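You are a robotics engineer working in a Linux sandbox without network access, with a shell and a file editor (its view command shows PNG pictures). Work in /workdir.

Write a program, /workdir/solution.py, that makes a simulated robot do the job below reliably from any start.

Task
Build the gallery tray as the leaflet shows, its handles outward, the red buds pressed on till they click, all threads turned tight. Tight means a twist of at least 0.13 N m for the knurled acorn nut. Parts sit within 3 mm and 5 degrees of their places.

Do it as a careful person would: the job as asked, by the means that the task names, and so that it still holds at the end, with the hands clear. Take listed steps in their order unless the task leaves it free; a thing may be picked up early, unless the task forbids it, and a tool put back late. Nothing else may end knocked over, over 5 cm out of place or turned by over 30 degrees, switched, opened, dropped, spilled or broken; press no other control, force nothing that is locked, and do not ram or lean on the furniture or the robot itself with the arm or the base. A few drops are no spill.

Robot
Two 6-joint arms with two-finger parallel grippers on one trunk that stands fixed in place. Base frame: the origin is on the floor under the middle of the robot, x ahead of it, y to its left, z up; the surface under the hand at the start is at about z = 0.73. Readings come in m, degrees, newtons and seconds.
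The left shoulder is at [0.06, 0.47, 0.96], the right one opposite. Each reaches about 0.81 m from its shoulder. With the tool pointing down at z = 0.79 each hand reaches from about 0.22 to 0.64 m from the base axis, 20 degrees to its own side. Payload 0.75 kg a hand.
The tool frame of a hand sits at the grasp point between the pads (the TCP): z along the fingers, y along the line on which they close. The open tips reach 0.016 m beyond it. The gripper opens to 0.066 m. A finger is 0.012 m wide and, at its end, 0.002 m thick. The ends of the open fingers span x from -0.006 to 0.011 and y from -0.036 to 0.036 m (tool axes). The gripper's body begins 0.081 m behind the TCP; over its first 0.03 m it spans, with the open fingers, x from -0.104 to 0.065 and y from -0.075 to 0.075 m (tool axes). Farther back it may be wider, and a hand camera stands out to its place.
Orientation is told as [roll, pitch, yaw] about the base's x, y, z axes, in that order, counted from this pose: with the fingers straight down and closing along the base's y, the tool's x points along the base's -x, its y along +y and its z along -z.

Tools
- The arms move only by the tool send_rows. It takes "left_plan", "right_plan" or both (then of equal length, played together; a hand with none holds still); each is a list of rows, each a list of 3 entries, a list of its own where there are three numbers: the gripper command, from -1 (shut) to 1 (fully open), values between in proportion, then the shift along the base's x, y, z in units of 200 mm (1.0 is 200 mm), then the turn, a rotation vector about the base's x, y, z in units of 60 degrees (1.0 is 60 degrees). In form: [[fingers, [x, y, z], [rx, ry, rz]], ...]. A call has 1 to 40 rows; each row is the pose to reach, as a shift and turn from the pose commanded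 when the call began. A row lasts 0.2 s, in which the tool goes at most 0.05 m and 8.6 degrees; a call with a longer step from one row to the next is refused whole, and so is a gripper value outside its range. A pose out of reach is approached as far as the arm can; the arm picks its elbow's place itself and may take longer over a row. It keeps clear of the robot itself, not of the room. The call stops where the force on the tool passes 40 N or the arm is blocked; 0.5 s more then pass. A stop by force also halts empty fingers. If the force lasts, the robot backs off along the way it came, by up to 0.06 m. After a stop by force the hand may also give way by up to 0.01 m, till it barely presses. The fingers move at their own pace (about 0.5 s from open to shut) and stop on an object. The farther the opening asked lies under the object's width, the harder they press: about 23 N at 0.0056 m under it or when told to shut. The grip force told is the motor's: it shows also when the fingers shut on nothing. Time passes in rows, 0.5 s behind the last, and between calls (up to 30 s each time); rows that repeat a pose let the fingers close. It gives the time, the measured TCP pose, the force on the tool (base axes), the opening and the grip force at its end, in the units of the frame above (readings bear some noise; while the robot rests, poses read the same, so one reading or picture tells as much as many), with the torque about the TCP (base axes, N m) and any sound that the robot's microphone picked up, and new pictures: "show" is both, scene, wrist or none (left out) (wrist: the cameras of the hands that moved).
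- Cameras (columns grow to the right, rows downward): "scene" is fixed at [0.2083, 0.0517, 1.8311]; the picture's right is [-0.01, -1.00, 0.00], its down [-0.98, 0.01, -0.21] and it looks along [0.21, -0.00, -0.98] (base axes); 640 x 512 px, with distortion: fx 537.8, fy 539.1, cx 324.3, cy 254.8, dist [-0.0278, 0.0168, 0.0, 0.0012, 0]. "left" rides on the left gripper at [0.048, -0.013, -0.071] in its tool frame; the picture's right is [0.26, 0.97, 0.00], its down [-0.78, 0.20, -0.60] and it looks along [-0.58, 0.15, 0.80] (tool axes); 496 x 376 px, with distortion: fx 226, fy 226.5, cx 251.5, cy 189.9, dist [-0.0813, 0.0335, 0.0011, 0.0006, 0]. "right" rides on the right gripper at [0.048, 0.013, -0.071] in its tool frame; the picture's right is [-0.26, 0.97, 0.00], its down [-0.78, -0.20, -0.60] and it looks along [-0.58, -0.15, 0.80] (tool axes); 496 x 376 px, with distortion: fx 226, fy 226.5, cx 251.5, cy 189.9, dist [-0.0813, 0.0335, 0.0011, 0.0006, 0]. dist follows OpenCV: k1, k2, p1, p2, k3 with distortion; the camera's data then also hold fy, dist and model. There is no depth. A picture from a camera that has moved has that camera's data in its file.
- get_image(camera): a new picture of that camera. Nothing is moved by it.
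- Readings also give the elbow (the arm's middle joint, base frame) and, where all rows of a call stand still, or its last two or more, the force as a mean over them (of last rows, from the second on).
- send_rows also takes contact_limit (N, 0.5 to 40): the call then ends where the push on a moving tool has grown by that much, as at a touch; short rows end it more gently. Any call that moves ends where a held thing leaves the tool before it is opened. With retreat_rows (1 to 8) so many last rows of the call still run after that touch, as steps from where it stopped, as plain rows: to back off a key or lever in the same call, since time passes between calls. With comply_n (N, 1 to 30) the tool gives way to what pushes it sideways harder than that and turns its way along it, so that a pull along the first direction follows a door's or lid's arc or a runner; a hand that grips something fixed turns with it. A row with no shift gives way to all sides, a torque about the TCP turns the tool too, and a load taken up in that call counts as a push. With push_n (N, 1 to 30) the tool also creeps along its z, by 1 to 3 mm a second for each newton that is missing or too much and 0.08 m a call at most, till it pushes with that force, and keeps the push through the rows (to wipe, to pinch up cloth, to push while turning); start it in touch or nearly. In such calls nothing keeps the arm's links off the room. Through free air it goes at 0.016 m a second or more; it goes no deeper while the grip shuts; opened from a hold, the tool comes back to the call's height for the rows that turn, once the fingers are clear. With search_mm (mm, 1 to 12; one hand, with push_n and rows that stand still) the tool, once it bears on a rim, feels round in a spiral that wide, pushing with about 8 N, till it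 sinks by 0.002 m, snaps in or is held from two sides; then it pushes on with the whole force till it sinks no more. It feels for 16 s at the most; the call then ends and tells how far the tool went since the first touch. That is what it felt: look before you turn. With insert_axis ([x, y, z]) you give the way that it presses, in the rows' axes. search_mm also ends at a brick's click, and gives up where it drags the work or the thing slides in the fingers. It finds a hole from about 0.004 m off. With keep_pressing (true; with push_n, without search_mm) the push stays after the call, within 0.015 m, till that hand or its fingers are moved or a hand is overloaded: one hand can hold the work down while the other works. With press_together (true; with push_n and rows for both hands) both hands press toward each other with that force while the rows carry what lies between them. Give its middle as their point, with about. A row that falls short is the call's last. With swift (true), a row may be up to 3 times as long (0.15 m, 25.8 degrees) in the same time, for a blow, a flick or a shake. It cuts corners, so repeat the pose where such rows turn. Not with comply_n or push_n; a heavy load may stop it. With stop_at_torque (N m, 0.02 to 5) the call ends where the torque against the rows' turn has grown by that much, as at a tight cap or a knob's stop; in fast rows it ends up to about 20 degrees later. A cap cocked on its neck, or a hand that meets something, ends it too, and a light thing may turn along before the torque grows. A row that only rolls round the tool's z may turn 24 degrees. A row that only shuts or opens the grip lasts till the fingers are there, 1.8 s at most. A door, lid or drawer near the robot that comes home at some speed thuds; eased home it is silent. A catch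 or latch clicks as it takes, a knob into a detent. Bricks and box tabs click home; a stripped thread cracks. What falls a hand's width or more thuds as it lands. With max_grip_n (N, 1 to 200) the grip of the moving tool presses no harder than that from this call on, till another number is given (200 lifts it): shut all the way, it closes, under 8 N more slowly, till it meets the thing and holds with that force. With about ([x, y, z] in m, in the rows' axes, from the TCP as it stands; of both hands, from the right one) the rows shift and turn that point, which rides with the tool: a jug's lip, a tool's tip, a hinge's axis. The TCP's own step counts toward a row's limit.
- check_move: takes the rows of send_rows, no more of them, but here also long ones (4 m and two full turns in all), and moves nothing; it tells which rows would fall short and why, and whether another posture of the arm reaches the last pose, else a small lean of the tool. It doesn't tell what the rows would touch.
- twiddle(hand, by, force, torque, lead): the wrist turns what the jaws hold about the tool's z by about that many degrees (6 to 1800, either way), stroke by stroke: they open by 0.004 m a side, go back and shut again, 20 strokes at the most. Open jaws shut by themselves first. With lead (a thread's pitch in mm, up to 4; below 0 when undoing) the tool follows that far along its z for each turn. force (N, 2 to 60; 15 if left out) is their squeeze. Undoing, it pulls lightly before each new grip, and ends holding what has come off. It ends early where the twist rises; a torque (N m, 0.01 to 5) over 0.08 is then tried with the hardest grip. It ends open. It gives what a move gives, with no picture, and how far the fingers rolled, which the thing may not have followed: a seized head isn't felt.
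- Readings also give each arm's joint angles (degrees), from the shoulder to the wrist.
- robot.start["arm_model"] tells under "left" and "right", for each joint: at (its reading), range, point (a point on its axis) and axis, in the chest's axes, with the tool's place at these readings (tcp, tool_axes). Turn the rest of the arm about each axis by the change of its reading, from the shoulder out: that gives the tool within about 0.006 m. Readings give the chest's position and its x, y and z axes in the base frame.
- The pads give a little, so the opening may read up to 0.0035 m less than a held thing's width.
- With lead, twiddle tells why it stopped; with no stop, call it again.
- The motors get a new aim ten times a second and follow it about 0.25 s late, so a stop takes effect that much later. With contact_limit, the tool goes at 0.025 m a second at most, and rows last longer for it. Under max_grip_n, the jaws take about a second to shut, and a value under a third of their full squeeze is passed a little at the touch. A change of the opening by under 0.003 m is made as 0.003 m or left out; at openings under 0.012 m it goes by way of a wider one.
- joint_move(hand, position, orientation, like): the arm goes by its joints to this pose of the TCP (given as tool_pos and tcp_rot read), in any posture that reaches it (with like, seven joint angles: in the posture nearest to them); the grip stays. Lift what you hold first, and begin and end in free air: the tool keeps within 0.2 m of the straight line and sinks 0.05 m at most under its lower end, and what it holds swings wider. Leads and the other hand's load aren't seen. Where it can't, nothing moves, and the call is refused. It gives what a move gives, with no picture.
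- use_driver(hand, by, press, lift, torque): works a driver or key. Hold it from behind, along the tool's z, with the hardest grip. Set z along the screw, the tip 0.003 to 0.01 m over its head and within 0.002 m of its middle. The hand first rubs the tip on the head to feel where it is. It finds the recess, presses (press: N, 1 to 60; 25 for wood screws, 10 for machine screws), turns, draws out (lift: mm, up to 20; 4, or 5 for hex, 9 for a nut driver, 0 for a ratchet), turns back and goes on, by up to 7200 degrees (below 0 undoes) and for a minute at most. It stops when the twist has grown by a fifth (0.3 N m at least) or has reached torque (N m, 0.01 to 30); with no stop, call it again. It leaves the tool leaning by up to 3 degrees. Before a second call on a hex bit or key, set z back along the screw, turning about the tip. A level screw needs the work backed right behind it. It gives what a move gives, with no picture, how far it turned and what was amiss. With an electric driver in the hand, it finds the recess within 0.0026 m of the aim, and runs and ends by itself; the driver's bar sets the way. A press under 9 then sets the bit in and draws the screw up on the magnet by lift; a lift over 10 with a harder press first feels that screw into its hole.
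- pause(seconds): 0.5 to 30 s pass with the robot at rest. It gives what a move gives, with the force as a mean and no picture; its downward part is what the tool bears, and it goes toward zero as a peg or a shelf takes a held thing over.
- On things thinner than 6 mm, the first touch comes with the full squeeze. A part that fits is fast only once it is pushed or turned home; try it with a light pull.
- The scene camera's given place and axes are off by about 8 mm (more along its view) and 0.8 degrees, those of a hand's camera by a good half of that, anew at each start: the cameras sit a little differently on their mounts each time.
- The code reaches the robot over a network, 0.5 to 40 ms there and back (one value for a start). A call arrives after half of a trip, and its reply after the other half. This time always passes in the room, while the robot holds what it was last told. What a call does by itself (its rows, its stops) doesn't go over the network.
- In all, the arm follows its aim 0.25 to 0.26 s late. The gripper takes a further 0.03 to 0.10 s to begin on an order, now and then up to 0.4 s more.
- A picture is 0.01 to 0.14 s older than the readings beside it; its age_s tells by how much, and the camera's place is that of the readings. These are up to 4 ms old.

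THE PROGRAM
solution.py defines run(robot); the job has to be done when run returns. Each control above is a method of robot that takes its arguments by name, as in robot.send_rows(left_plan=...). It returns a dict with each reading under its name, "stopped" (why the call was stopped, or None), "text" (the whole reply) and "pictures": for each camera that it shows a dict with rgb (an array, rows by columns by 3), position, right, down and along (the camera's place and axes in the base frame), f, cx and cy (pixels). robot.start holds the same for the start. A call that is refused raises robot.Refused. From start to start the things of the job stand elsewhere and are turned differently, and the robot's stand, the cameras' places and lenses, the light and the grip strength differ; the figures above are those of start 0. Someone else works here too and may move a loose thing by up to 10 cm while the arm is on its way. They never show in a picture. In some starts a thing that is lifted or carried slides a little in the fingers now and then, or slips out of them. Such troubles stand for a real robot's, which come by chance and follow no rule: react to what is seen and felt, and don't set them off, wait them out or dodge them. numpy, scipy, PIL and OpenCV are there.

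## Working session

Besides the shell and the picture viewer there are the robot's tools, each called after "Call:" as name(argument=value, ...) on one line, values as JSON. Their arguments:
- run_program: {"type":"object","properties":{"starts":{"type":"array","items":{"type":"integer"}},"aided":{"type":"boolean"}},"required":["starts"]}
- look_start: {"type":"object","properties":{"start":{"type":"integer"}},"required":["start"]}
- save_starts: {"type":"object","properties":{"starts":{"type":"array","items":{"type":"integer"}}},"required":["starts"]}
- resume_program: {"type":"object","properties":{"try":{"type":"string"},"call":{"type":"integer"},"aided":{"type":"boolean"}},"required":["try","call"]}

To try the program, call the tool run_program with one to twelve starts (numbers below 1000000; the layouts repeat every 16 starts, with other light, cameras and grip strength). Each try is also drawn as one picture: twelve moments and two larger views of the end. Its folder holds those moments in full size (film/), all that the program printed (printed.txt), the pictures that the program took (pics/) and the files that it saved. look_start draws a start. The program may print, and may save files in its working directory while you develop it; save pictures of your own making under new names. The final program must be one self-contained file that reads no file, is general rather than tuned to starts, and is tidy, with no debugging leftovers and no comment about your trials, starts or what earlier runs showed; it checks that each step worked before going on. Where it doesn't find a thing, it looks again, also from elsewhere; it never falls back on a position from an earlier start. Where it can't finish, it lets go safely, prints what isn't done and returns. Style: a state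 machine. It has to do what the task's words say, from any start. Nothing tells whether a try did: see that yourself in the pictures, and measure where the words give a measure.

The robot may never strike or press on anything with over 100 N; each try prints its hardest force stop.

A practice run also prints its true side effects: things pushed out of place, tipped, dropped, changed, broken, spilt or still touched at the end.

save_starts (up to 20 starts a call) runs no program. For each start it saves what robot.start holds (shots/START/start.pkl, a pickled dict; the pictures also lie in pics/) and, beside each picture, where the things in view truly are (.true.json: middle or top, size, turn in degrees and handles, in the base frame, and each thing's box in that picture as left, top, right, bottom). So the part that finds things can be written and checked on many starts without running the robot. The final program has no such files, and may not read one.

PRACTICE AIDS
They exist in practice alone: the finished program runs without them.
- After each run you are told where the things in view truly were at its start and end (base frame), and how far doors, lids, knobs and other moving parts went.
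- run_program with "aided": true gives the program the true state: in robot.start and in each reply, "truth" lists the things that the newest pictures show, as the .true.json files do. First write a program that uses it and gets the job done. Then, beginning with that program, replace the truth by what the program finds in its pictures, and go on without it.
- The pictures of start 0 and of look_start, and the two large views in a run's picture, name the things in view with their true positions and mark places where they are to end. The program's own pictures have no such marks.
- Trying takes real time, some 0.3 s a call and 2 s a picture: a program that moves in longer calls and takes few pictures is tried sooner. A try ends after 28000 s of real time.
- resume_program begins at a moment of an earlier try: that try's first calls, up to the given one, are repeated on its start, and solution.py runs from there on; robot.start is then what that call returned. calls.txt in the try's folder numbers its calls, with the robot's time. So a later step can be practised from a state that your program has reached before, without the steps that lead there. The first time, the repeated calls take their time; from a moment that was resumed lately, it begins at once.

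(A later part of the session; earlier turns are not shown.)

```bash
cd /workdir; cat src/e_arm.py; cat dev.py
```

```text
# ---------------------------------------------------------------- the arms

LINKS = np.array([[0, 0, 0], [.0595, 0, .3], [0, 0, .2], [0, 0, .1], [0, 0, .1048], [0, 0, .095]])
LOWEST = np.array([-170, -95, 32, -120, 12, -168]) * DEG
HIGHEST = np.array([170, 67, 165, 120, 120, 168]) * DEG
DOWN = np.diag([-1., 1., -1.])
WIDE_OPEN = .066
WRIST_JUMP = .38 * DEG
YIELDING = np.array([1, 1, 1, 3, 3, 3])
# Points of the gripper (tool axes), each with the least x at which the robot lets it come near its trunk.
GUARDED = np.array([(0, 45, -86, 225), (0, -45, -86, 225), (31, 0, -85, 225), (0, 0, -139, 255), (0, 0, 0, 243),
                    (-100, 25, -90, 190), (-100, -25, -90, 190), (-104, 0, -130, 197)]) * MM


class Setback(Exception):
    """A step didn't work out; the state machine goes on from what it then sees."""


class Stuck(Exception):
    """The job can't be finished."""


def camera_pose(picture):
    left, _, right = np.linalg.svd(np.c_[picture['right'], picture['down'], picture['along']])
    return left @ right, np.array(picture['position'])


class Hand:
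    """An arm with its gripper and camera. Poses are true ones: the joints' readings plus the learnt errors."""

    def __init__(self, robot, world, side):
        self.robot, self.world, self.side, self.sign = robot, world, side, -1 if side == 'left' else 1
        self.shoulder = np.array([.06, -self.sign * .47, .96])
        self.slots, self.errors = world.take_slots(15), np.zeros(15)
        self.lost, self.grip, self.fingers, self.clicks = False, 1., [], 0
        self.held, self.hold, self.caught, self.taken_from, self.picked_at = None, 0., False, None, None
        self.sag, self.unladen, self.laden, self.moves, self.adrift = np.zeros(6), np.zeros(6), False, 0, True
        self.read(robot.start)
        self.aim, self.last_look = self.chain(self.joints)[:2], self.joints
        self.wander = np.array([.6 * MM] * 3 + [.2 * DEG] * 3) ** 2
        world.covariance[self.slots, self.slots] = np.r_[(np.array([1.5, .4, .55, 2.8, 1.8, 2.6]) * DEG) ** 2,
                                                         (np.array([6, 2.5, 2]) * MM) ** 2, self.wander]
        self.joints = self.inverse(DOWN, np.array([.52, -self.sign * .3, .8]))
        world.measure(self.jacobian()[:3], np.diag((np.array([1.5, 2.5, 1.5]) * MM) ** -2), np.zeros(3))
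        self.read(robot.start)
        self.camera = Thing(world, 'camera', *camera_pose(robot.start['pictures'][side]), doubt(4, 4, .4, .4), self)
        self.mount = self.camera.own_R, self.camera.own_p
        self.fingers = [Thing(world, 'finger' + end, *self.pose(), np.zeros((6, 6)), self) for end in '+-']
        world.hands.append(self)
        self.read(robot.start)

    def chain(self, joints):
        """The tool's axes and place by the readings alone, and each joint's axis and place."""
        R, p, axes, places = np.eye(3), self.shoulder, [], []
        for angle, axis, link in zip(joints, 'zyyzyz', LINKS):
            axes.append(R[:, 2] * self.sign if axis == 'z' else R[:, 1])
            places.append(p)
            R = R @ (rot_z(self.sign * angle) if axis == 'z' else rot_y(angle))
            p = p + R @ link
        return R, p, np.array(axes), np.array(places)

    def inverse(self, R, p):
        """The joints' angles for one pose or a stack of them."""
        x, y, z = np.moveaxis(p - (LINKS[4, 2] + LINKS[5, 2]) * R[..., 2] - self.shoulder, -1, 0)
        far, upper, fore = np.sqrt(x * x + y * y + z * z), norm(LINKS[1]), LINKS[2, 2] + LINKS[3, 2]
        swivel, lean = np.arctan2(y, x), np.arctan2(np.hypot(x, y), z)
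        first = lean - np.arccos(np.minimum((upper ** 2 + far ** 2 - fore ** 2) / (2 * upper * far), 1))
        second = lean + np.arccos(np.minimum((fore ** 2 + far ** 2 - upper ** 2) / (2 * fore * far), 1))
        first = first - np.arctan2(LINKS[1, 0], LINKS[1, 2])
        along = np.stack([np.sin(second) * np.cos(swivel), np.sin(second) * np.sin(swivel), np.cos(second)], -1)
        across = np.stack([-np.sin(swivel), np.cos(swivel), 0 * swivel], -1)
        W = np.stack([np.cross(across, along), across, along], -2) @ R
        twist, roll = np.arctan2(W[..., 1, 2], W[..., 0, 2]), np.arctan2(W[..., 2, 1], -W[..., 2, 0])
        return np.stack([self.sign * swivel, first, second - first, self.sign * twist,
                         np.arccos(np.clip(W[..., 2, 2], -1, 1)), self.sign * roll], -1)

    def solve(self, R, p, near=None):
        """The readings at which the tool truly has this pose."""
        joints = self.inverse(turn(-self.errors[12:]) @ R, p - self.errors[6:9] - self.errors[9:12]) - self.errors[:6]
        middle = 0 if near is None else near[5]
        joints[..., 5] = (joints[..., 5] - middle + np.pi) % (2 * np.pi) - np.pi + middle
        return joints

    def above(self, R, p, height):
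        """The pose at a height over p, drawn toward the shoulder as far as the elbow needs that."""
        places = np.r_[p[:2], height] + np.outer(np.arange(50) * 3 * MM, unit((self.shoulder - p) * [1, 1, 0]))
        return R, places[np.argmax(self.solve(R, places)[:, 2] > LOWEST[2] - 6 * DEG)]

    def room_from_trunk(self, joints):
        """For a stack of readings, how far the gripper stays from where the robot won't let it go."""
        R, p = np.eye(3), self.shoulder
        for angles, axis, link in zip(joints.T, 'zyyzyz', LINKS):
            R = R @ Rotation.from_rotvec(np.outer(angles, (0, 0, self.sign) if axis == 'z' else (0, 1, 0))).as_matrix()
            p = p + R @ link
        x, _, z = (p[:, None] + GUARDED[:, :3] @ R.transpose(0, 2, 1)).T
        return (x.T + .55 * np.maximum(z.T - .866, 0) - GUARDED[:, 3]).min(1)

    def effort(self, R, p, start=None):
        """The cost of poses: for joints near their limits, for nearness to the trunk and for the way from start."""
        joints = self.solve(R, p)
        ease = np.array(np.minimum(joints - LOWEST, HIGHEST - joints).min(-1) / (14 * DEG))
        near = (ease > 0) & (p[..., 0] - np.maximum(R[..., 0, :], 0) @ [.05, 0, .14] < .32)
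        if near.any():
            ease[near] = np.minimum(ease[near], self.room_from_trunk(joints[near]) / (15 * MM))
        way = 0 if start is None else .12 * abs(joints - start).max(-1)
        return np.where(ease > 0, .5 * np.maximum(1 - ease, 0) + way, np.inf)

    def pose(self):
        R, p = self.chain(self.joints + self.errors[:6])[:2]
        return turn(self.errors[12:]) @ R, p + self.errors[6:9] + self.errors[9:12]

    @property
    def R(self):
        return self.pose()[0]

    @property
    def p(self):
        return self.pose()[1]

    def jacobian(self):
        _, p, axes, places = self.chain(self.joints + self.errors[:6])
        J = np.zeros((6, len(self.world.covariance)))
        J[:, self.slots] = np.c_[np.r_[np.cross(axes, p - places).T, axes.T], np.eye(6)[:, :3], np.eye(6)]
        return J

    def correct(self, change):
        self.errors += change

    def forget_posture(self, kept):
        """Lets the part of the error that goes with posture and load fade."""
        slots, covariance = self.slots[9:], self.world.covariance
        self.errors[9:] *= kept
        covariance[slots] *= kept
        covariance[:, slots] *= kept
        covariance[slots, slots] += (1 - kept ** 2) * self.wander

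    def stand_at(self, joints, opening):
        moved = norm((joints - self.last_look) * [1, 1, 1, .6, .6, .25])
        self.forget_posture(np.exp(-(moved / .45) ** 2 - moved / 2))
        self.last_look = joints
        self.set_readings(joints, opening)

    def set_readings(self, joints, opening):
        self.joints, self.opening = joints, opening
        for finger_, end in zip(self.fingers, (1, -1)):
            finger_.own_p = np.array([0, end * opening / 2, 0])

    def read(self, reply):
        name = self.side + '_'
        R = Rotation.from_euler('xyz', reply[name + 'tcp_rot'], degrees=True).as_matrix() @ DOWN
        self.set_readings(np.delete(reply[name + 'joint angles'], 2) * DEG, reply[name + 'opening'])
        self.sharpen(R, np.array(reply[name + 'tool_pos']))
        self.twist = -(reply[name + 'wrist_torque'] @ R[:, 2])

    def read_camera(self, picture):
        R, p = camera_pose(picture)
        R = R @ self.mount[0].T
        self.sharpen(R, p - R @ self.mount[1])

    def sharpen(self, R, p):
        """Refines the joints' angles by the tool's pose, which is told more finely."""
        rough_R, rough_p, axes, places = self.chain(self.joints)
        J = np.r_[np.cross(axes, rough_p - places).T / (.1 * MM), axes.T / (.06 * DEG), np.eye(6) / (.08 * DEG)]
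        miss = np.r_[(p - rough_p) / (.1 * MM), turn_of(R @ rough_R.T) / (.06 * DEG), [0] * 6]
        self.joints = self.joints + np.linalg.lstsq(J, miss, rcond=None)[0]

    def send(self, rows, aim):
        try:
            reply = self.robot.send_rows(**{self.side + '_plan': rows})
        except self.robot.Refused as refusal:
            raise Setback(f'a move was refused: {refusal}')
        self.read(reply)
        self.aim, self.clicks = aim, self.clicks + ('snap' in reply['text'])
        if reply['stopped']:
            self.aim, self.adrift = self.chain(self.joints)[:2], True
            raise Setback(reply['stopped'])

    def command(self, R, p):
        """Moves by the joints, after which the commanded pose is known; rows only add to it, and a stop upsets it."""
        angles = Rotation.from_matrix(R @ DOWN).as_euler('xyz', degrees=True)
        posture = np.insert(self.inverse(R, p) / DEG, 2, 0)
        try:
            reply = self.robot.joint_move(hand=self.side, position=p.tolist(), orientation=angles.tolist(),
                                          like=posture.tolist())
        except self.robot.Refused:
            return
        self.read(reply)
        self.aim, self.adrift = (self.chain(self.joints)[:2], True) if reply['stopped'] else ((R, p), False)
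        if not self.laden:
            self.sag, self.moves = np.zeros(6), 1

    def slackness(self, joints):
        """How far each joint comes to rest past its aim under its load, and the play that its friction leaves it."""
        _, p, axes, places = self.chain(joints)
        elbow, wrist, tool = ((np.cross(UP, point - places) * axes).sum(1) for point in (places[2], places[4], p))
        levers = .35 * elbow * (np.arange(6) == 1) + .35 * wrist + .3 * tool
        return self.sag + 3 * DEG * levers, np.array([.33, .2 + 1.4 * abs(levers[1]), .45, .1, .08, .33]) * DEG

    def follow(self, path, touching):
        """Plays a path of joint readings, each joint led by its sag and play; learns the sag unless touching."""
        sag, play = self.slackness(self.joints)
        lead = self.inverse(*self.aim) + sag - self.joints
        lead = np.clip(((lead + np.pi) % (2 * np.pi) - np.pi) / play, -1, 1)
        aims, last = [], len(path) - 1
        for index in range(last):
            ahead = path[min(index + 3, last)] - path[max(min(index, last - 3), 0)]
            lead = np.where(abs(ahead) > np.array([.03, .04, .05, .08, .06, .1]) * DEG, np.sign(ahead), lead / 2)
            sag, play = self.slackness(path[index + 1])
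            aims.append(path[index + 1] - sag + lead * play)
        poses = [self.chain(joints)[:2] for joints in aims]
        while poses:
            (R0, p0), rows = self.aim, []
            R, p = R0, p0
            while poses and len(rows) < 40 and (not rows or norm(rows[-1][2]) < 2.7):
                step, (R, p) = (R, p), poses[0]
                part = min(1, .048 / max(norm(p - step[1]), 1e-9), 8.4 * DEG / max(norm(turn_of(R @ step[0].T)), 1e-9))
                if part < 1:
                    R, p = turn(turn_of(R @ step[0].T) * part) @ step[0], step[1] + (p - step[1]) * part
                else:
                    poses.pop(0)
                rows.append([self.grip, ((p - p0) / .2).tolist(), (turn_of(R @ R0.T) / (60 * DEG)).tolist()])
            self.send(rows, (R, p))
        if not touching and not self.adrift:
            self.learn_sag(self.joints - aims[-1] - sag, lead, play)

    def learn_sag(self, excess, lead, play):
        """Takes in how far the joints rest off their aims; too much means that the commanded pose isn't as thought."""
        led, most = abs(lead) == 1, (4 if self.laden else 1.2) * DEG
        change = excess + np.where(led, lead * play, -np.clip(excess, -1.2 * play - .1 * DEG, 1.2 * play + .1 * DEG))
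        if self.moves > 5 and not self.laden and abs((self.sag + change) * [1, 1, 1, .5, 1, .5]).max() > .7 * DEG:
            self.adrift = True
            return
        self.moves += 1
        if abs(change).max() < 1.3 * most:
            self.sag = np.clip(self.sag + change / np.where(led, min(self.moves, 3), 1), -most, most)

    def change_load(self, laden):
        """Has the sag learnt anew: a heavy part was taken up or put down."""
        if laden != self.laden:
            self.sag, self.unladen = self.sag if laden else self.unladen, self.sag
        self.laden, self.moves = laden, int(not laden)

    def leg(self, start, R, p, pace, straight=True):
        """The joint readings, row by row (pace: m a row), from start to a pose. A heavy part is kept from tipping."""
        goal = self.solve(R, p, start if straight and norm(turn_of(self.chain(start)[0] @ R.T)) < .3 else None)
        if min((goal - LOWEST).min(), (HIGHEST - goal).min()) < -9 * DEG:
            raise Setback('a pose is out of reach')
        (first_R, first), (last_R, last) = self.chain(start)[:2], self.chain(goal)[:2]

        def between(part):
            joints = start + (goal - start) * part
            turned, curved = self.chain(joints)[:2]
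            if self.laden:
                turned = swing(turned @ unit(first_R[2] + (last_R[2] - first_R[2]) * part), UP) @ turned
            direct = first + (last - first) * part
            place = direct if straight else np.r_[curved[:2], direct[2]]
            found = self.inverse(turned, place)
            found[5] += 2 * np.pi * np.round((joints[5] - found[5]) / (2 * np.pi))
            return found if found[4] > 6 * DEG and abs(found - joints).max() < .5 else joints

        probes = [self.chain(between(part))[:2] for part in np.linspace(0, 1, 9)]
        length = 8 * max(norm(b[1] - a[1]) for a, b in zip(probes, probes[1:]))
        angle = 8 * max(norm(turn_of(b[0] @ a[0].T)) for a, b in zip(probes, probes[1:]))
        rows = max(length / pace, angle / (min(pace / .03, 1) ** .5 * 7 * DEG))
        if rows < 1 and length < 6 * MM:
            return [between(.7), goal]
        count = int(np.ceil(rows)) + 2
        speeds = np.minimum(np.minimum(np.arange(1, count + 1) / 1.6, np.arange(count, 0, -1) ** 1.5 / 4), 1)
        return [between(part) for part in np.cumsum(speeds) / speeds.sum()]

    def go(self, *legs, touching=False):
        """Runs through legs (R, p, pace[, straight])."""
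        path = [self.joints]
        for leg in legs:
            path += self.leg(path[-1], *leg)
        self.follow(np.array(path), touching)
        if self.adrift and not touching:
            self.command(*self.aim)
        if not touching and norm(self.p - legs[-1][1]) > (.045 if self.laden else .025):
            raise Setback('the arm fell short of its aim')

    def settle(self, R, p, tolerance, tries=3):
        for _ in range(tries):
            if norm((p - self.p) * [1, 1, .5]) < tolerance and norm(turn_of(R @ self.R.T)) < tolerance / .06:
                return
            self.go((R, p, .02))

    def levers(self, points):
        """How points that ride on the tool move with each joint (points x 3 x 6)."""
        _, _, axes, places = self.chain(self.joints + self.errors[:6])
        return np.cross(axes, points[:, None] - places - self.errors[6:9]).transpose(0, 2, 1)

    def line_up(self, own, targets, tolerance):
        """Brings points (tool axes) to where the shoulder alone lowers them on to their targets.

        Elbow and forearm stick and jump, so only the swivel and the wrist make the correction.
        """
        for attempt in range(5):
            points = self.p + own @ self.R.T
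            J, miss = self.levers(points), targets - points
            J = np.r_[J[:, :2].reshape(-1, 6), 3 * J[:, 2].mean(0)[None], .03 * np.eye(6)[5:]]
            miss = np.r_[miss[:, :2].ravel(), 3 * miss[:, 2].mean(), 0]

            def fitted(free, pitch=0.):
                change = pitch * np.eye(6)[4]
                change[free] = np.linalg.lstsq(J[:, free], miss - J @ change, rcond=None)[0]
                return np.linalg.norm((miss - J @ change)[:-2].reshape(-1, 2), axis=1).max(), change

            pitch = fitted([0, 1, 4, 5])[1][4]
            pitch = np.sign(pitch) * np.clip(abs(pitch), WRIST_JUMP, 1.5 * DEG)
            left, change = min(fitted([0, 1, 5]), fitted([0, 1, 5], pitch), key=lambda f: f[0] + .05 * abs(f[1][4]))
            if fitted([1])[0] < max(tolerance, left + .25 * MM) + .15 * MM * attempt:
                return
            change[1] = 0
            self.follow(self.joints + np.outer([0, .6, 1], change), False)

    def sink(self, height, firmly=False):
        """Lowers the tool to a height by the shoulder alone; firmly makes up once for what it falls short."""
        for attempt in range(1 + firmly):
            drop = self.p[2] - height
            if drop > .7 * MM:
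                parts = np.r_[np.linspace(0, 1, int(drop / (3 * MM)) + 2), 1]
                angle = drop * (1 + attempt) / -self.levers(self.p[None])[0, 2, 1]
                self.follow(self.joints + np.outer(parts * angle, np.eye(6)[1]), True)

    def pushing(self, depth):
        """The change of the joints' aims that presses straight down, as if to go deeper by so much."""
        lever = self.levers(self.p[None])[0, 2]
        return -depth * YIELDING * lever / (lever @ (YIELDING * lever))

    def press(self, depth, pace=3 * MM):
        """Presses on what the tool touches."""
        parts = np.r_[np.linspace(0, 1, int(depth / pace) + 2), 1]
        self.follow(self.joints + np.outer(parts, self.pushing(depth)), True)

    def relax(self):
        """Takes back the push on whatever the tool is touching."""
        self.follow(np.array([self.joints] * 2), True)

    def wiggle(self, R, p, radius, depth, yaw=0.):
        """Pressing down, feels round p at the present height in a growing spiral; turns to and fro by up to yaw."""
        path, push, p = [self.joints], self.pushing(depth), np.r_[p[:2], self.p[2]]
        for row in range(1, 25):
            part, angle = min(row / 18, 1), row * 2 * np.pi / 9
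            turned = rot_z(yaw * part * np.sin(.6 * angle)) @ R
            path.append(self.solve(turned, p + radius * part * level(angle), path[0]) + push)
        self.follow(np.array(path + [self.solve(R, p, path[0]) + push] * 2), True)

    def set_grip(self, width):
        """Opens to this width, or shuts with None, in the rows that follow."""
        self.grip = -1. if width is None else float(np.clip(2 * width / WIDE_OPEN - 1, -1, 1))

    def work_fingers(self, width):
        self.set_grip(width)
        self.send([[self.grip, [0, 0, 0], [0, 0, 0]]], self.aim)

    def roll(self, angle, step=23.8 * DEG):
        """Turns the tool about its own axis: clockwise, seen from behind, for an angle above 0."""
        R, p = self.aim
        angles = np.linspace(0, angle, int(np.ceil(abs(angle) / step)) + 1)[1:]
        rows = [[self.grip, [0, 0, 0], (R[:, 2] * a / (60 * DEG)).tolist()] for a in angles]
        self.send(rows, (R @ rot_z(angle), p))
"""development harness around core.Job: trace, snapshots for labelling, checkpoints"""
import os,sys,pickle,time,traceback,json,io,copy
os.environ['OMP_NUM_THREADS']=os.environ['OPENBLAS_NUM_THREADS']='1'
sys.path.insert(0,'/workdir')
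import numpy as np,cv2,core
from core import *
np.set_printoptions(linewidth=200,suppress=True,precision=1)
NAME={'frame':'frame','plate':'plate','rail':'rail','handle':'handle','baluster':'balu','nut':'knur','rosette':'rose','bud':'enam'}
class Halt(BaseException): pass
class Proxy:
    def __init__(s,robot,cfg): s.r,s.start,s.Refused,s.n,s.t,s.truth,s.cfg,s.depth=robot,robot.start,robot.Refused,0,robot.start.get('t',0),[],cfg,0;s.f=open('trace.txt','w',buffering=1);s.t0=s.t;s.rows=[]
    def log(s,*a): print(f'{s.n:4d} {s.t:6.1f}','  '*s.depth+' '.join(str(x) for x in a),file=s.f)
    def send_rows(s,**k):
        if s.t-s.t0>s.cfg.get('seconds',1e9): raise Halt('time')
        s.n+=1;r=s.r.send_rows(**k);s.t=r['t'];h='left' if 'left_plan' in k else 'right';s.last=r
        s.rows.append((s.n,k,{a:b for a,b in r.items() if a not in('pictures','truth','text')}))
        if r['stopped'] or 'heard' in r['text']: s.log('!!',r['stopped'],[l for l in r['text'].split('\n') if 'heard' in l])
        return r
    def joint_move(s,**k):
        s.n+=1;r=s.r.joint_move(**k);s.t=r['t'];s.last=r;s.log('joint_move',k['hand'],r['stopped'],r[k['hand']+'_tool_pos'],r[k['hand']+'_tcp_rot']);s.rows.append((s.n,k,{a:b for a,b in r.items() if a not in('pictures','truth','text')}));return r
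    def get_image(s,**k):
        s.n+=1;r=s.r.get_image(**k);s.truth=r.get('truth',[]);s.pic=r['pictures'][k['camera']];return r
def versus(t,truth):
    c=t.p+t.R@((CLOUDS[t.kind].min(0)+CLOUDS[t.kind].max(0))/2);L=[u for u in truth if NAME.get(t.kind,'?') in u['name']]
    if L:
        u=min(L,key=lambda u:norm(u['centre']-c));d=(c-u['centre'])*1e3
        if norm(d)<40: return f"{t.kind}{np.round(d,1)}t{tilt_of(t.R)/DEG:.0f}/{u['tilt']:.0f}"
    return f'{t.kind}?{np.round(c*1e3)}t{tilt_of(t.R)/DEG:.0f}'
def short(a):
    if isinstance(a,Thing): return f'{a.kind}@{np.round(a.p*1e3).astype(int)}'
    if isinstance(a,Hand): return a.side
    if isinstance(a,Seat): return f'seat-{a.kind}{np.round(a.p[:2]*1e3).astype(int)}'
    if isinstance(a,(list,tuple)): return '['+','.join(filter(None,map(short,a)))+']'
    if isinstance(a,np.ndarray): return str(np.round(a*1e3,1)) if a.shape==(3,) else ''
    if isinstance(a,float): return '%.4g'%a
    return str(a) if isinstance(a,(int,str,bool,np.bool_)) else ''
PX=None
def wrap(cls,name,after=None):
    f=getattr(cls,name,None)
    if f is None or hasattr(f,'orig'): return
    def g(self,*a,**k):
        if not after: PX.log(name,short(a))
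        PX.depth+=not after
        try: r=f(self,*a,**k)
        except Setback as e:
            if not getattr(e,'told',0): PX.log('SETBACK',e);e.told=1;checkpoint(JOB,'s')
            raise
        finally: PX.depth-=not after
        if after: after(self,a,k,r)
        elif isinstance(r,(bool,np.bool_)): PX.log(name,'->',r)
        return r
    g.orig=f;setattr(cls,name,g)
def after_go(h,a,k,r):
    R,p=a[-1][:2];F=np.array(PX.last[h.side+'_force'])
    PX.log('go',h.side[0],len(a),short(p),'miss',short(h.p-p),np.round(turn_of(h.R@R.T)/DEG,1),'T'*bool(k.get('touching',0)),'op%.1f'%(h.opening*1e3),'Fz%.0f'%F[2],'q',np.round(h.joints/DEG).astype(int))
def after_view(w,a,k,v):
    v.n,v.truth=PX.n,PX.truth
    if PX.cfg.get('snap',1): os.makedirs('snap',exist_ok=True);cv2.imwrite(f'snap/{v.n:04d}.png',PX.pic['rgb'][...,::-1])
def after_in(w,a,k,fits):
    v=a[0];W=w.world;Ts=[W.mat]+W.known()+v.hand.fingers
    key=[t for t in fits if t.parent is v.hand and t.kind in COUNT or t.kind in('frame','plate','rail')]
    PX.log('look',v.hand.side[0],v.n,' '.join(f'{t.kind[:4]}{"*"*(t.parent is v.hand)}:{f.share:.2f}/{f.size:.0f}'+('' if f.taken else 'X')+(f'/s{f.strain:.0f}' if f.strain>15 else '') for t,f in fits.items() if t in key or not f.taken and f.size>15),'|',' '.join(versus(t,v.truth) for t in key if t.parent in W.hands or t.kind=='frame') if v.truth else '')
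    if PX.cfg.get('snap',1):
        d=dict(n=v.n,side=v.hand.side,focal=v.focal,centre=v.centre,lens=v.lens,R=v.R,eye=v.eye,opening=v.opening,joints=v.joints,he=(v.hand.camera.own_R,v.hand.camera.own_p),state=JOB.state,truth=v.truth,errors=v.hand.errors.copy())
        with W.looking_back():
            W.enter(v);d['R'],d['eye']=v.R,v.eye
            d['things']=[dict(id=id(t),kind=t.kind,R=t.R,p=t.p,parent=None if not t.parent else getattr(t.parent,'side','frame'),fit=(fits[t].share,fits[t].size,fits[t].taken,fits[t].present) if t in fits else None) for t in Ts]
        pickle.dump(d,open(f'snap/{v.n:04d}.pkl','wb'))
def checkpoint(job,pre=''):
    w=job.worker;keep=w.robot,w.segmenter,w.views;w.robot=w.segmenter=w.left.robot=w.right.robot=None;w.views=[]
    os.makedirs('ck',exist_ok=True);pickle.dump((job,PX.r.dump() if type(PX.r).__name__=='Mock' else None),open(f'ck/{pre}{PX.n:04d}.pkl','wb'))
    w.robot,w.segmenter,w.views=keep;w.left.robot=w.right.robot=w.robot
def upgrade(job):
    for t in job.world.things: t.__dict__.setdefault('spurned',[])
    for h in job.world.hands: h.__dict__.setdefault('picked_at',h.pose())
    job.worker.__dict__.setdefault('approach',None)
    for s in job.seats: s.__dict__.setdefault('empty_grips',0)
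def run(robot,cfg=None):
    global PX,JOB
    cfg=cfg or json.load(open('/workdir/cfg.json'));PX=Proxy(robot,cfg);t0=time.time();c0=time.process_time()
    for n in 'survey search find post_watcher grasp pick let_go put_down transfer drag inspect mount attach free_hands lower'.split()+cfg.get('wrap',[]): wrap(Worker,n)
    for n in 'engage slip_on feel_in push_home'.split(): wrap(Fitting,n)
    for n in 'tighten press_on_top leave'.split(): wrap(Job,n)
    wrap(Hand,'go',after_go);wrap(Worker,'take_view',after_view);wrap(Worker,'take_in',after_in)
    wrap(Hand,'work_fingers',lambda h,a,k,r:PX.log('fingers',short(a),'-> %.1f'%(h.opening*1e3)))
    def landing(h,a,k,r):
        P=h.p+a[0]@h.R.T;J=h.levers(P)[:,:,1];m=P+J*((a[1]-P)[:,2].mean()/J[:,2].mean())-a[1];PX.log('line_up','%.1f'%(np.linalg.norm(m[:,:2],axis=1).max()*1e3),short(m.mean(0)),'h%.1f'%((P-a[1])[:,2].min()*1e3));h.lined=a[:2]
    def sunk(h,a,k,r):
        o,t=getattr(h,'lined',None) or (np.zeros((1,3)),h.p[None]);h.lined=None;PX.log('sink','%.1f'%(a[0]*1e3),'miss %.1f'%((h.p[2]-a[0])*1e3),'off',short((h.p+o@h.R.T-t).mean(0)),'op%.1f'%(h.opening*1e3),'Fz%.0f'%PX.last[h.side+'_force'][2])
    wrap(Hand,'line_up',landing);wrap(Hand,'sink',sunk)
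    wrap(Hand,'wiggle',lambda h,a,k,r:PX.log('wiggle','miss',short(h.p-a[1])))
    wrap(Hand,'roll',lambda h,a,k,r:PX.log('roll %.0f'%(a[0]/DEG),'q6 %.0f twist %.3f op %.1f'%(h.joints[5]/DEG,h.twist,h.opening*1e3),short(h.p)))
    wrap(World,'forget',lambda w,a,k,r:PX.log('forget',short(a)));wrap(World,'add',lambda w,a,k,r:PX.log('add',short(r),'t%.0f'%(tilt_of(r.R)/DEG)))
    if cfg.get('resume'):
        JOB=pickle.load(open(cfg['resume'],'rb'))[0];w=JOB.worker;w.robot=w.left.robot=w.right.robot=PX;w.segmenter=core.Segmenter();upgrade(JOB);PX.n=int(cfg['resume'][-8:-4])
        if cfg.get('patch'): exec(cfg['patch'],dict(globals(),job=JOB))
    else: JOB=Job(PX)
    job=JOB;step=Job.step;S=[];rec=Job.recover;nset=[0]
    def mystep(self):
        if self.state in cfg.get('until',[]): raise Halt('until')
        if nset[0]>=cfg.get('setbacks',99): raise Halt('setbacks')
        checkpoint(self);PX.log('=====',self.state);S.append(f'{self.state[:4]}@{PX.n}');step(self)
    def myrec(self): nset[0]+=1;print(f'  (call {PX.n})');rec(self)
    Job.step,Job.recover=mystep,myrec
    try: job.run()
    except Halt as e: print('HALT',e);checkpoint(job)
    except Exception: traceback.print_exc(file=sys.stdout);PX.log(traceback.format_exc())
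    finally: Job.step,Job.recover=step,rec
    pickle.dump(PX.rows,open('rows.pkl','wb'))
    if cfg.get('steps',1): print(' '.join(S))
    print(f'state {job.state} calls {PX.n} sim {PX.t:.0f}s real {time.time()-t0:.0f}s cpu {time.process_time()-c0:.0f}s setbacks {nset[0]}')
    return job
```

```bash
cd /workdir; sed -n 268,320p src/f_plan.py; cat runs/049_start87/printed.txt | head -40; diff src_043/g_work.py src_049/g_work.py; diff src_043/f_plan.py src_049/f_plan.py; ls runs | tail -30
```

```text
        depth = np.clip(at[2] - self.world.floor_at(at) - 1 * MM, 3.5 * MM, 8 * MM)
        for side, pitch, lean in product((1, -1), (0, 15, -15), (0, 12, -12, 24, -24)[:5 if depth > 7 * MM else 3]):
            tool = turn(np.cross(across, UP) * lean * DEG) @ pointing(side * across, pitch * DEG)
            cost = 1.5 * upright(handle) + (pitch / 20) ** 2 + (lean / 20) ** 2
            yield Grip(cost, tool, at - tool @ (TIP - depth * UP), at, tool[:, 1], 19 * MM, 8.5 * MM)

    def handle_grips(self, handle, mounting):
        across, _, up = handle.R[2]
        if up > .8 and abs(across) < .25:
            pinches = PINCHES['handle']
        elif mounting or up > -.8 and abs(across) < .8:
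            pinches = []
        else:
            pinches = PINCHES['handle upside down' if up < -.8 else 'handle on edge']
        return [*self.large_grips(handle, pinches), *(() if mounting else self.loop_grips(handle))]

    def grips(self, thing, mounting):
        if thing.kind in RADIUS:
            return self.small_grips(thing, mounting)
        if thing.kind == 'handle':
            return self.handle_grips(thing, mounting)
        sides = 4 if thing.kind == 'rail' and not mounting else 2
        leans = LEANS[thing.kind][:1 if tilt_of(thing.R) < 4 * DEG else 3]
        return self.large_grips(thing, PINCHES[thing.kind][:sides], leans)

    def best_pick(self, thing, hands, grips, goals):
        """The cheapest (cost, hand, grip) that can take the thing and bring it to one of the goals, or None."""
        obstacles, grips = self.obstacles(thing), list(grips)
        if not grips:
            return None
        Rs, ps = np.array([g.R for g in grips]), np.array([g.p for g in grips])
        variety = sum(.8 * ((Rs * R).sum((1, 2)) > 1 + 2 * np.cos(25 * DEG)) for R in thing.spurned)
        options = [(cost + grip.cost, hand, grip) for hand in hands for cost, grip in zip(
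            hand.effort(Rs, ps, hand.joints) + hand.effort(Rs, ps + .1 * UP) / 2 + variety, grips) if cost < np.inf]
        best, least = (np.inf,), goals.least if goals else 0
        wanted = ASTRIDE if thing.kind == 'plate' and not thing.parent and thing.p[2] > MAT_TOP + .02 else 6 * MM
        for cost, hand, grip in sorted(options, key=lambda option: option[0]):
            if cost + least >= best[0]:
                break
            grip = self.off_the_floor(grip._replace(cost=cost))
            grip = self.with_entry(grip, obstacles.points) if thing.kind in MIDDLE else grip
            cost = grip.cost + self.crowding(grip.R, grip.p, grip.width, obstacles.points, wanted)
            start = hand.solve(grip.R, grip.p)
            if thing.kind == 'frame':
                cost += max(72 - hand.solve(grip.R, grip.p + .06 * UP)[2] / DEG, 0) / 14
                cost += 10 * norm(self.haul(hand, thing.p))
                corners = thing.cloud()[abs(CLOUDS['frame'][:, 0]) > .1]
                cost += 200 * max(6 * MM - gripper_gap((corners - grip.p) @ grip.R, grip.width), 0)
            if thing.kind == 'handle':
                by_loop = (grip.pad - thing.p) @ thing.R[:, 2] > 10 * MM
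                rest = thing.cloud()[(CLOUDS['handle'][:, 2] > 10 * MM) != by_loop]
                cost += 600 * max(2 * MM - gripper_gap((rest - grip.p) @ grip.R, grip.width), 0)
            if cost + least < best[0]:
Setback in step "plate": stopped in row 11 (left hand): the held thing left the tool; the commanded pose is now the measured one.
Setback in step "plate": stopped in row 11 (left hand): the held thing left the tool; the commanded pose is now the measured one.
Setback in step "plate": stopped in row 2 (left hand): the held thing left the tool; the commanded pose is now the measured one.
Setback in step "plate": stopped in row 5 (left hand): the held thing left the tool; the commanded pose is now the measured one.
Setback in step "plate": stopped in row 11 (left hand): the held thing left the tool; the commanded pose is now the measured one.
Setback in step "plate": stopped in row 11 (left hand): the held thing left the tool; the commanded pose is now the measured one.
Setback in step "plate": stopped in row 11 (left hand): the held thing left the tool; the commanded pose is now the measured one.
Setback in step "plate": stopped in row 1 (left hand): the held thing left the tool; the commanded pose is now the measured one.
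Setback in step "plate": stopped in row 11 (left hand): the held thing left the tool; the commanded pose is now the measured one.
Setback in step "plate": stopped in row 11 (left hand): the held thing left the tool; the commanded pose is now the measured one.
Giving up: the step "plate" does not work out.
Not done: 1 x plate, 6 x baluster, 1 x rail, 2 x handle, 4 x nut, 2 x rosette, 2 x bud
138c138
<                     hand.go((hand.R, np.r_[hand.p[:2], high], .5 * pace))
---
>                     hand.go((*hand.above(*hand.pose(), high), .5 * pace))
144c144
<                 legs.append((hand.R, np.r_[start[:2], high], .75 * pace))
---
>                 legs.append((*hand.above(hand.R, start, high), .75 * pace))
226c226
<         if hand.p[2] > height + 1.2 * MM:
---
>         if hand.p[2] > height + 1.2 * MM or thing.kind == 'plate':
257c257
<             relief = turn(unit(np.cross(UP, pose[1] - pad)) * -expected * DEG)
---
>             relief = turn(unit(np.cross(UP, pose[1] - pad)) * (LEANS[thing.kind][0] - expected) * DEG)
263c263
<             hand.go((R, p + nearer + .05 * UP, .006))
---
>             hand.go((*hand.above(R, p + nearer, p[2] + .05), .006))
284c284,285
<         hand.go((hand.R, hand.p + rise * unit(UP - closing * closing[2]), .015))
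---
>         clear = hand.p + rise * unit(UP - closing * closing[2])
>         hand.go((*hand.above(hand.R, clear, clear[2]), .015))
410c411
<                     hand.go((hand.R, np.r_[hand.p[:2], max(hand.p[2], self.cruising_height(hand, hand.R))], .012))
---
>                     hand.go((*hand.above(*hand.pose(), max(hand.p[2], self.cruising_height(hand, hand.R))), .012))
10c10
<     'plate': [((0, 91.5 * s, 2.6), 1, 2.1, 14) for s in (1, -1)] + [((131.5 * s, 0, 3.5), 0, 2.1, 16) for s in (1, -1)],
---
>     'plate': [((0, 91.5 * s, 7.6), 1, 2.1, 14) for s in (1, -1)] + [((131.5 * s, 0, 8.5), 0, 2.1, 16) for s in (1, -1)],
17c17,19
< DROOP = {'frame': (4, 9), 'plate': (1, 23), 'rail': (0, 2)}
---
> DROOP = {'frame': (4, 9), 'plate': (9, 23), 'rail': (0, 2)}
> # How far the tool leans outward to pinch them, the best first. Leaning, it gets a longer lever on the plate's low rim.
> LEANS = {'frame': (0, 8, 16), 'plate': (10, 18, 0), 'rail': (0, 8, 16)}
251c253
<         pad = TIP - UP * 5 * MM * (thing.kind == 'frame')
---
>         pad = TIP - UP * 5 * MM * (thing.kind in ('frame', 'plate'))
257c259
<             cost = (pitch / (12 if thing.kind == 'plate' else 28)) ** 2 + lean / 40
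---
>             cost = (pitch / (12 if thing.kind == 'plate' else 28)) ** 2 + .3 * leans.index(lean)
260c262
<             yield Grip(cost, tool, at + lift - tool @ pad, at, closing, width * MM, hold * MM)
---
>             yield Grip(cost, tool, at + lift - tool @ pad, at, closing, width * MM, (hold + lean / 8) * MM)
288c290,291
<         return self.large_grips(thing, PINCHES[thing.kind][:sides], (0,) if tilt_of(thing.R) < 4 * DEG else (0, 8, 16))
---
>         leans = LEANS[thing.kind][:1 if tilt_of(thing.R) < 4 * DEG else 3]
>         return self.large_grips(thing, PINCHES[thing.kind][:sides], leans)
319c322,323
<                     poses = [drooped(*thing.pose(), grip.pad, degrees) for degrees in DROOP.get(thing.kind, [0])]
---
>                     sags = np.subtract(DROOP[thing.kind], LEANS[thing.kind][0]) if thing.kind in DROOP else [0]
>                     poses = [drooped(*thing.pose(), grip.pad, degrees) for degrees in sags]
042_start79
043_start80
043_start81
043_start82
043_start83
043_start84
043_start85
043_start86
043_start87
043_start88
043_start89
043_start90
043_start91
044_start87
045_start87
046_start87
047_start68
048_start73
049_start180
049_start181
049_start183
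049_start87
049_start92
049_start93
049_start94
049_start95
049_start96
049_start97
049_start98
049_start99
```

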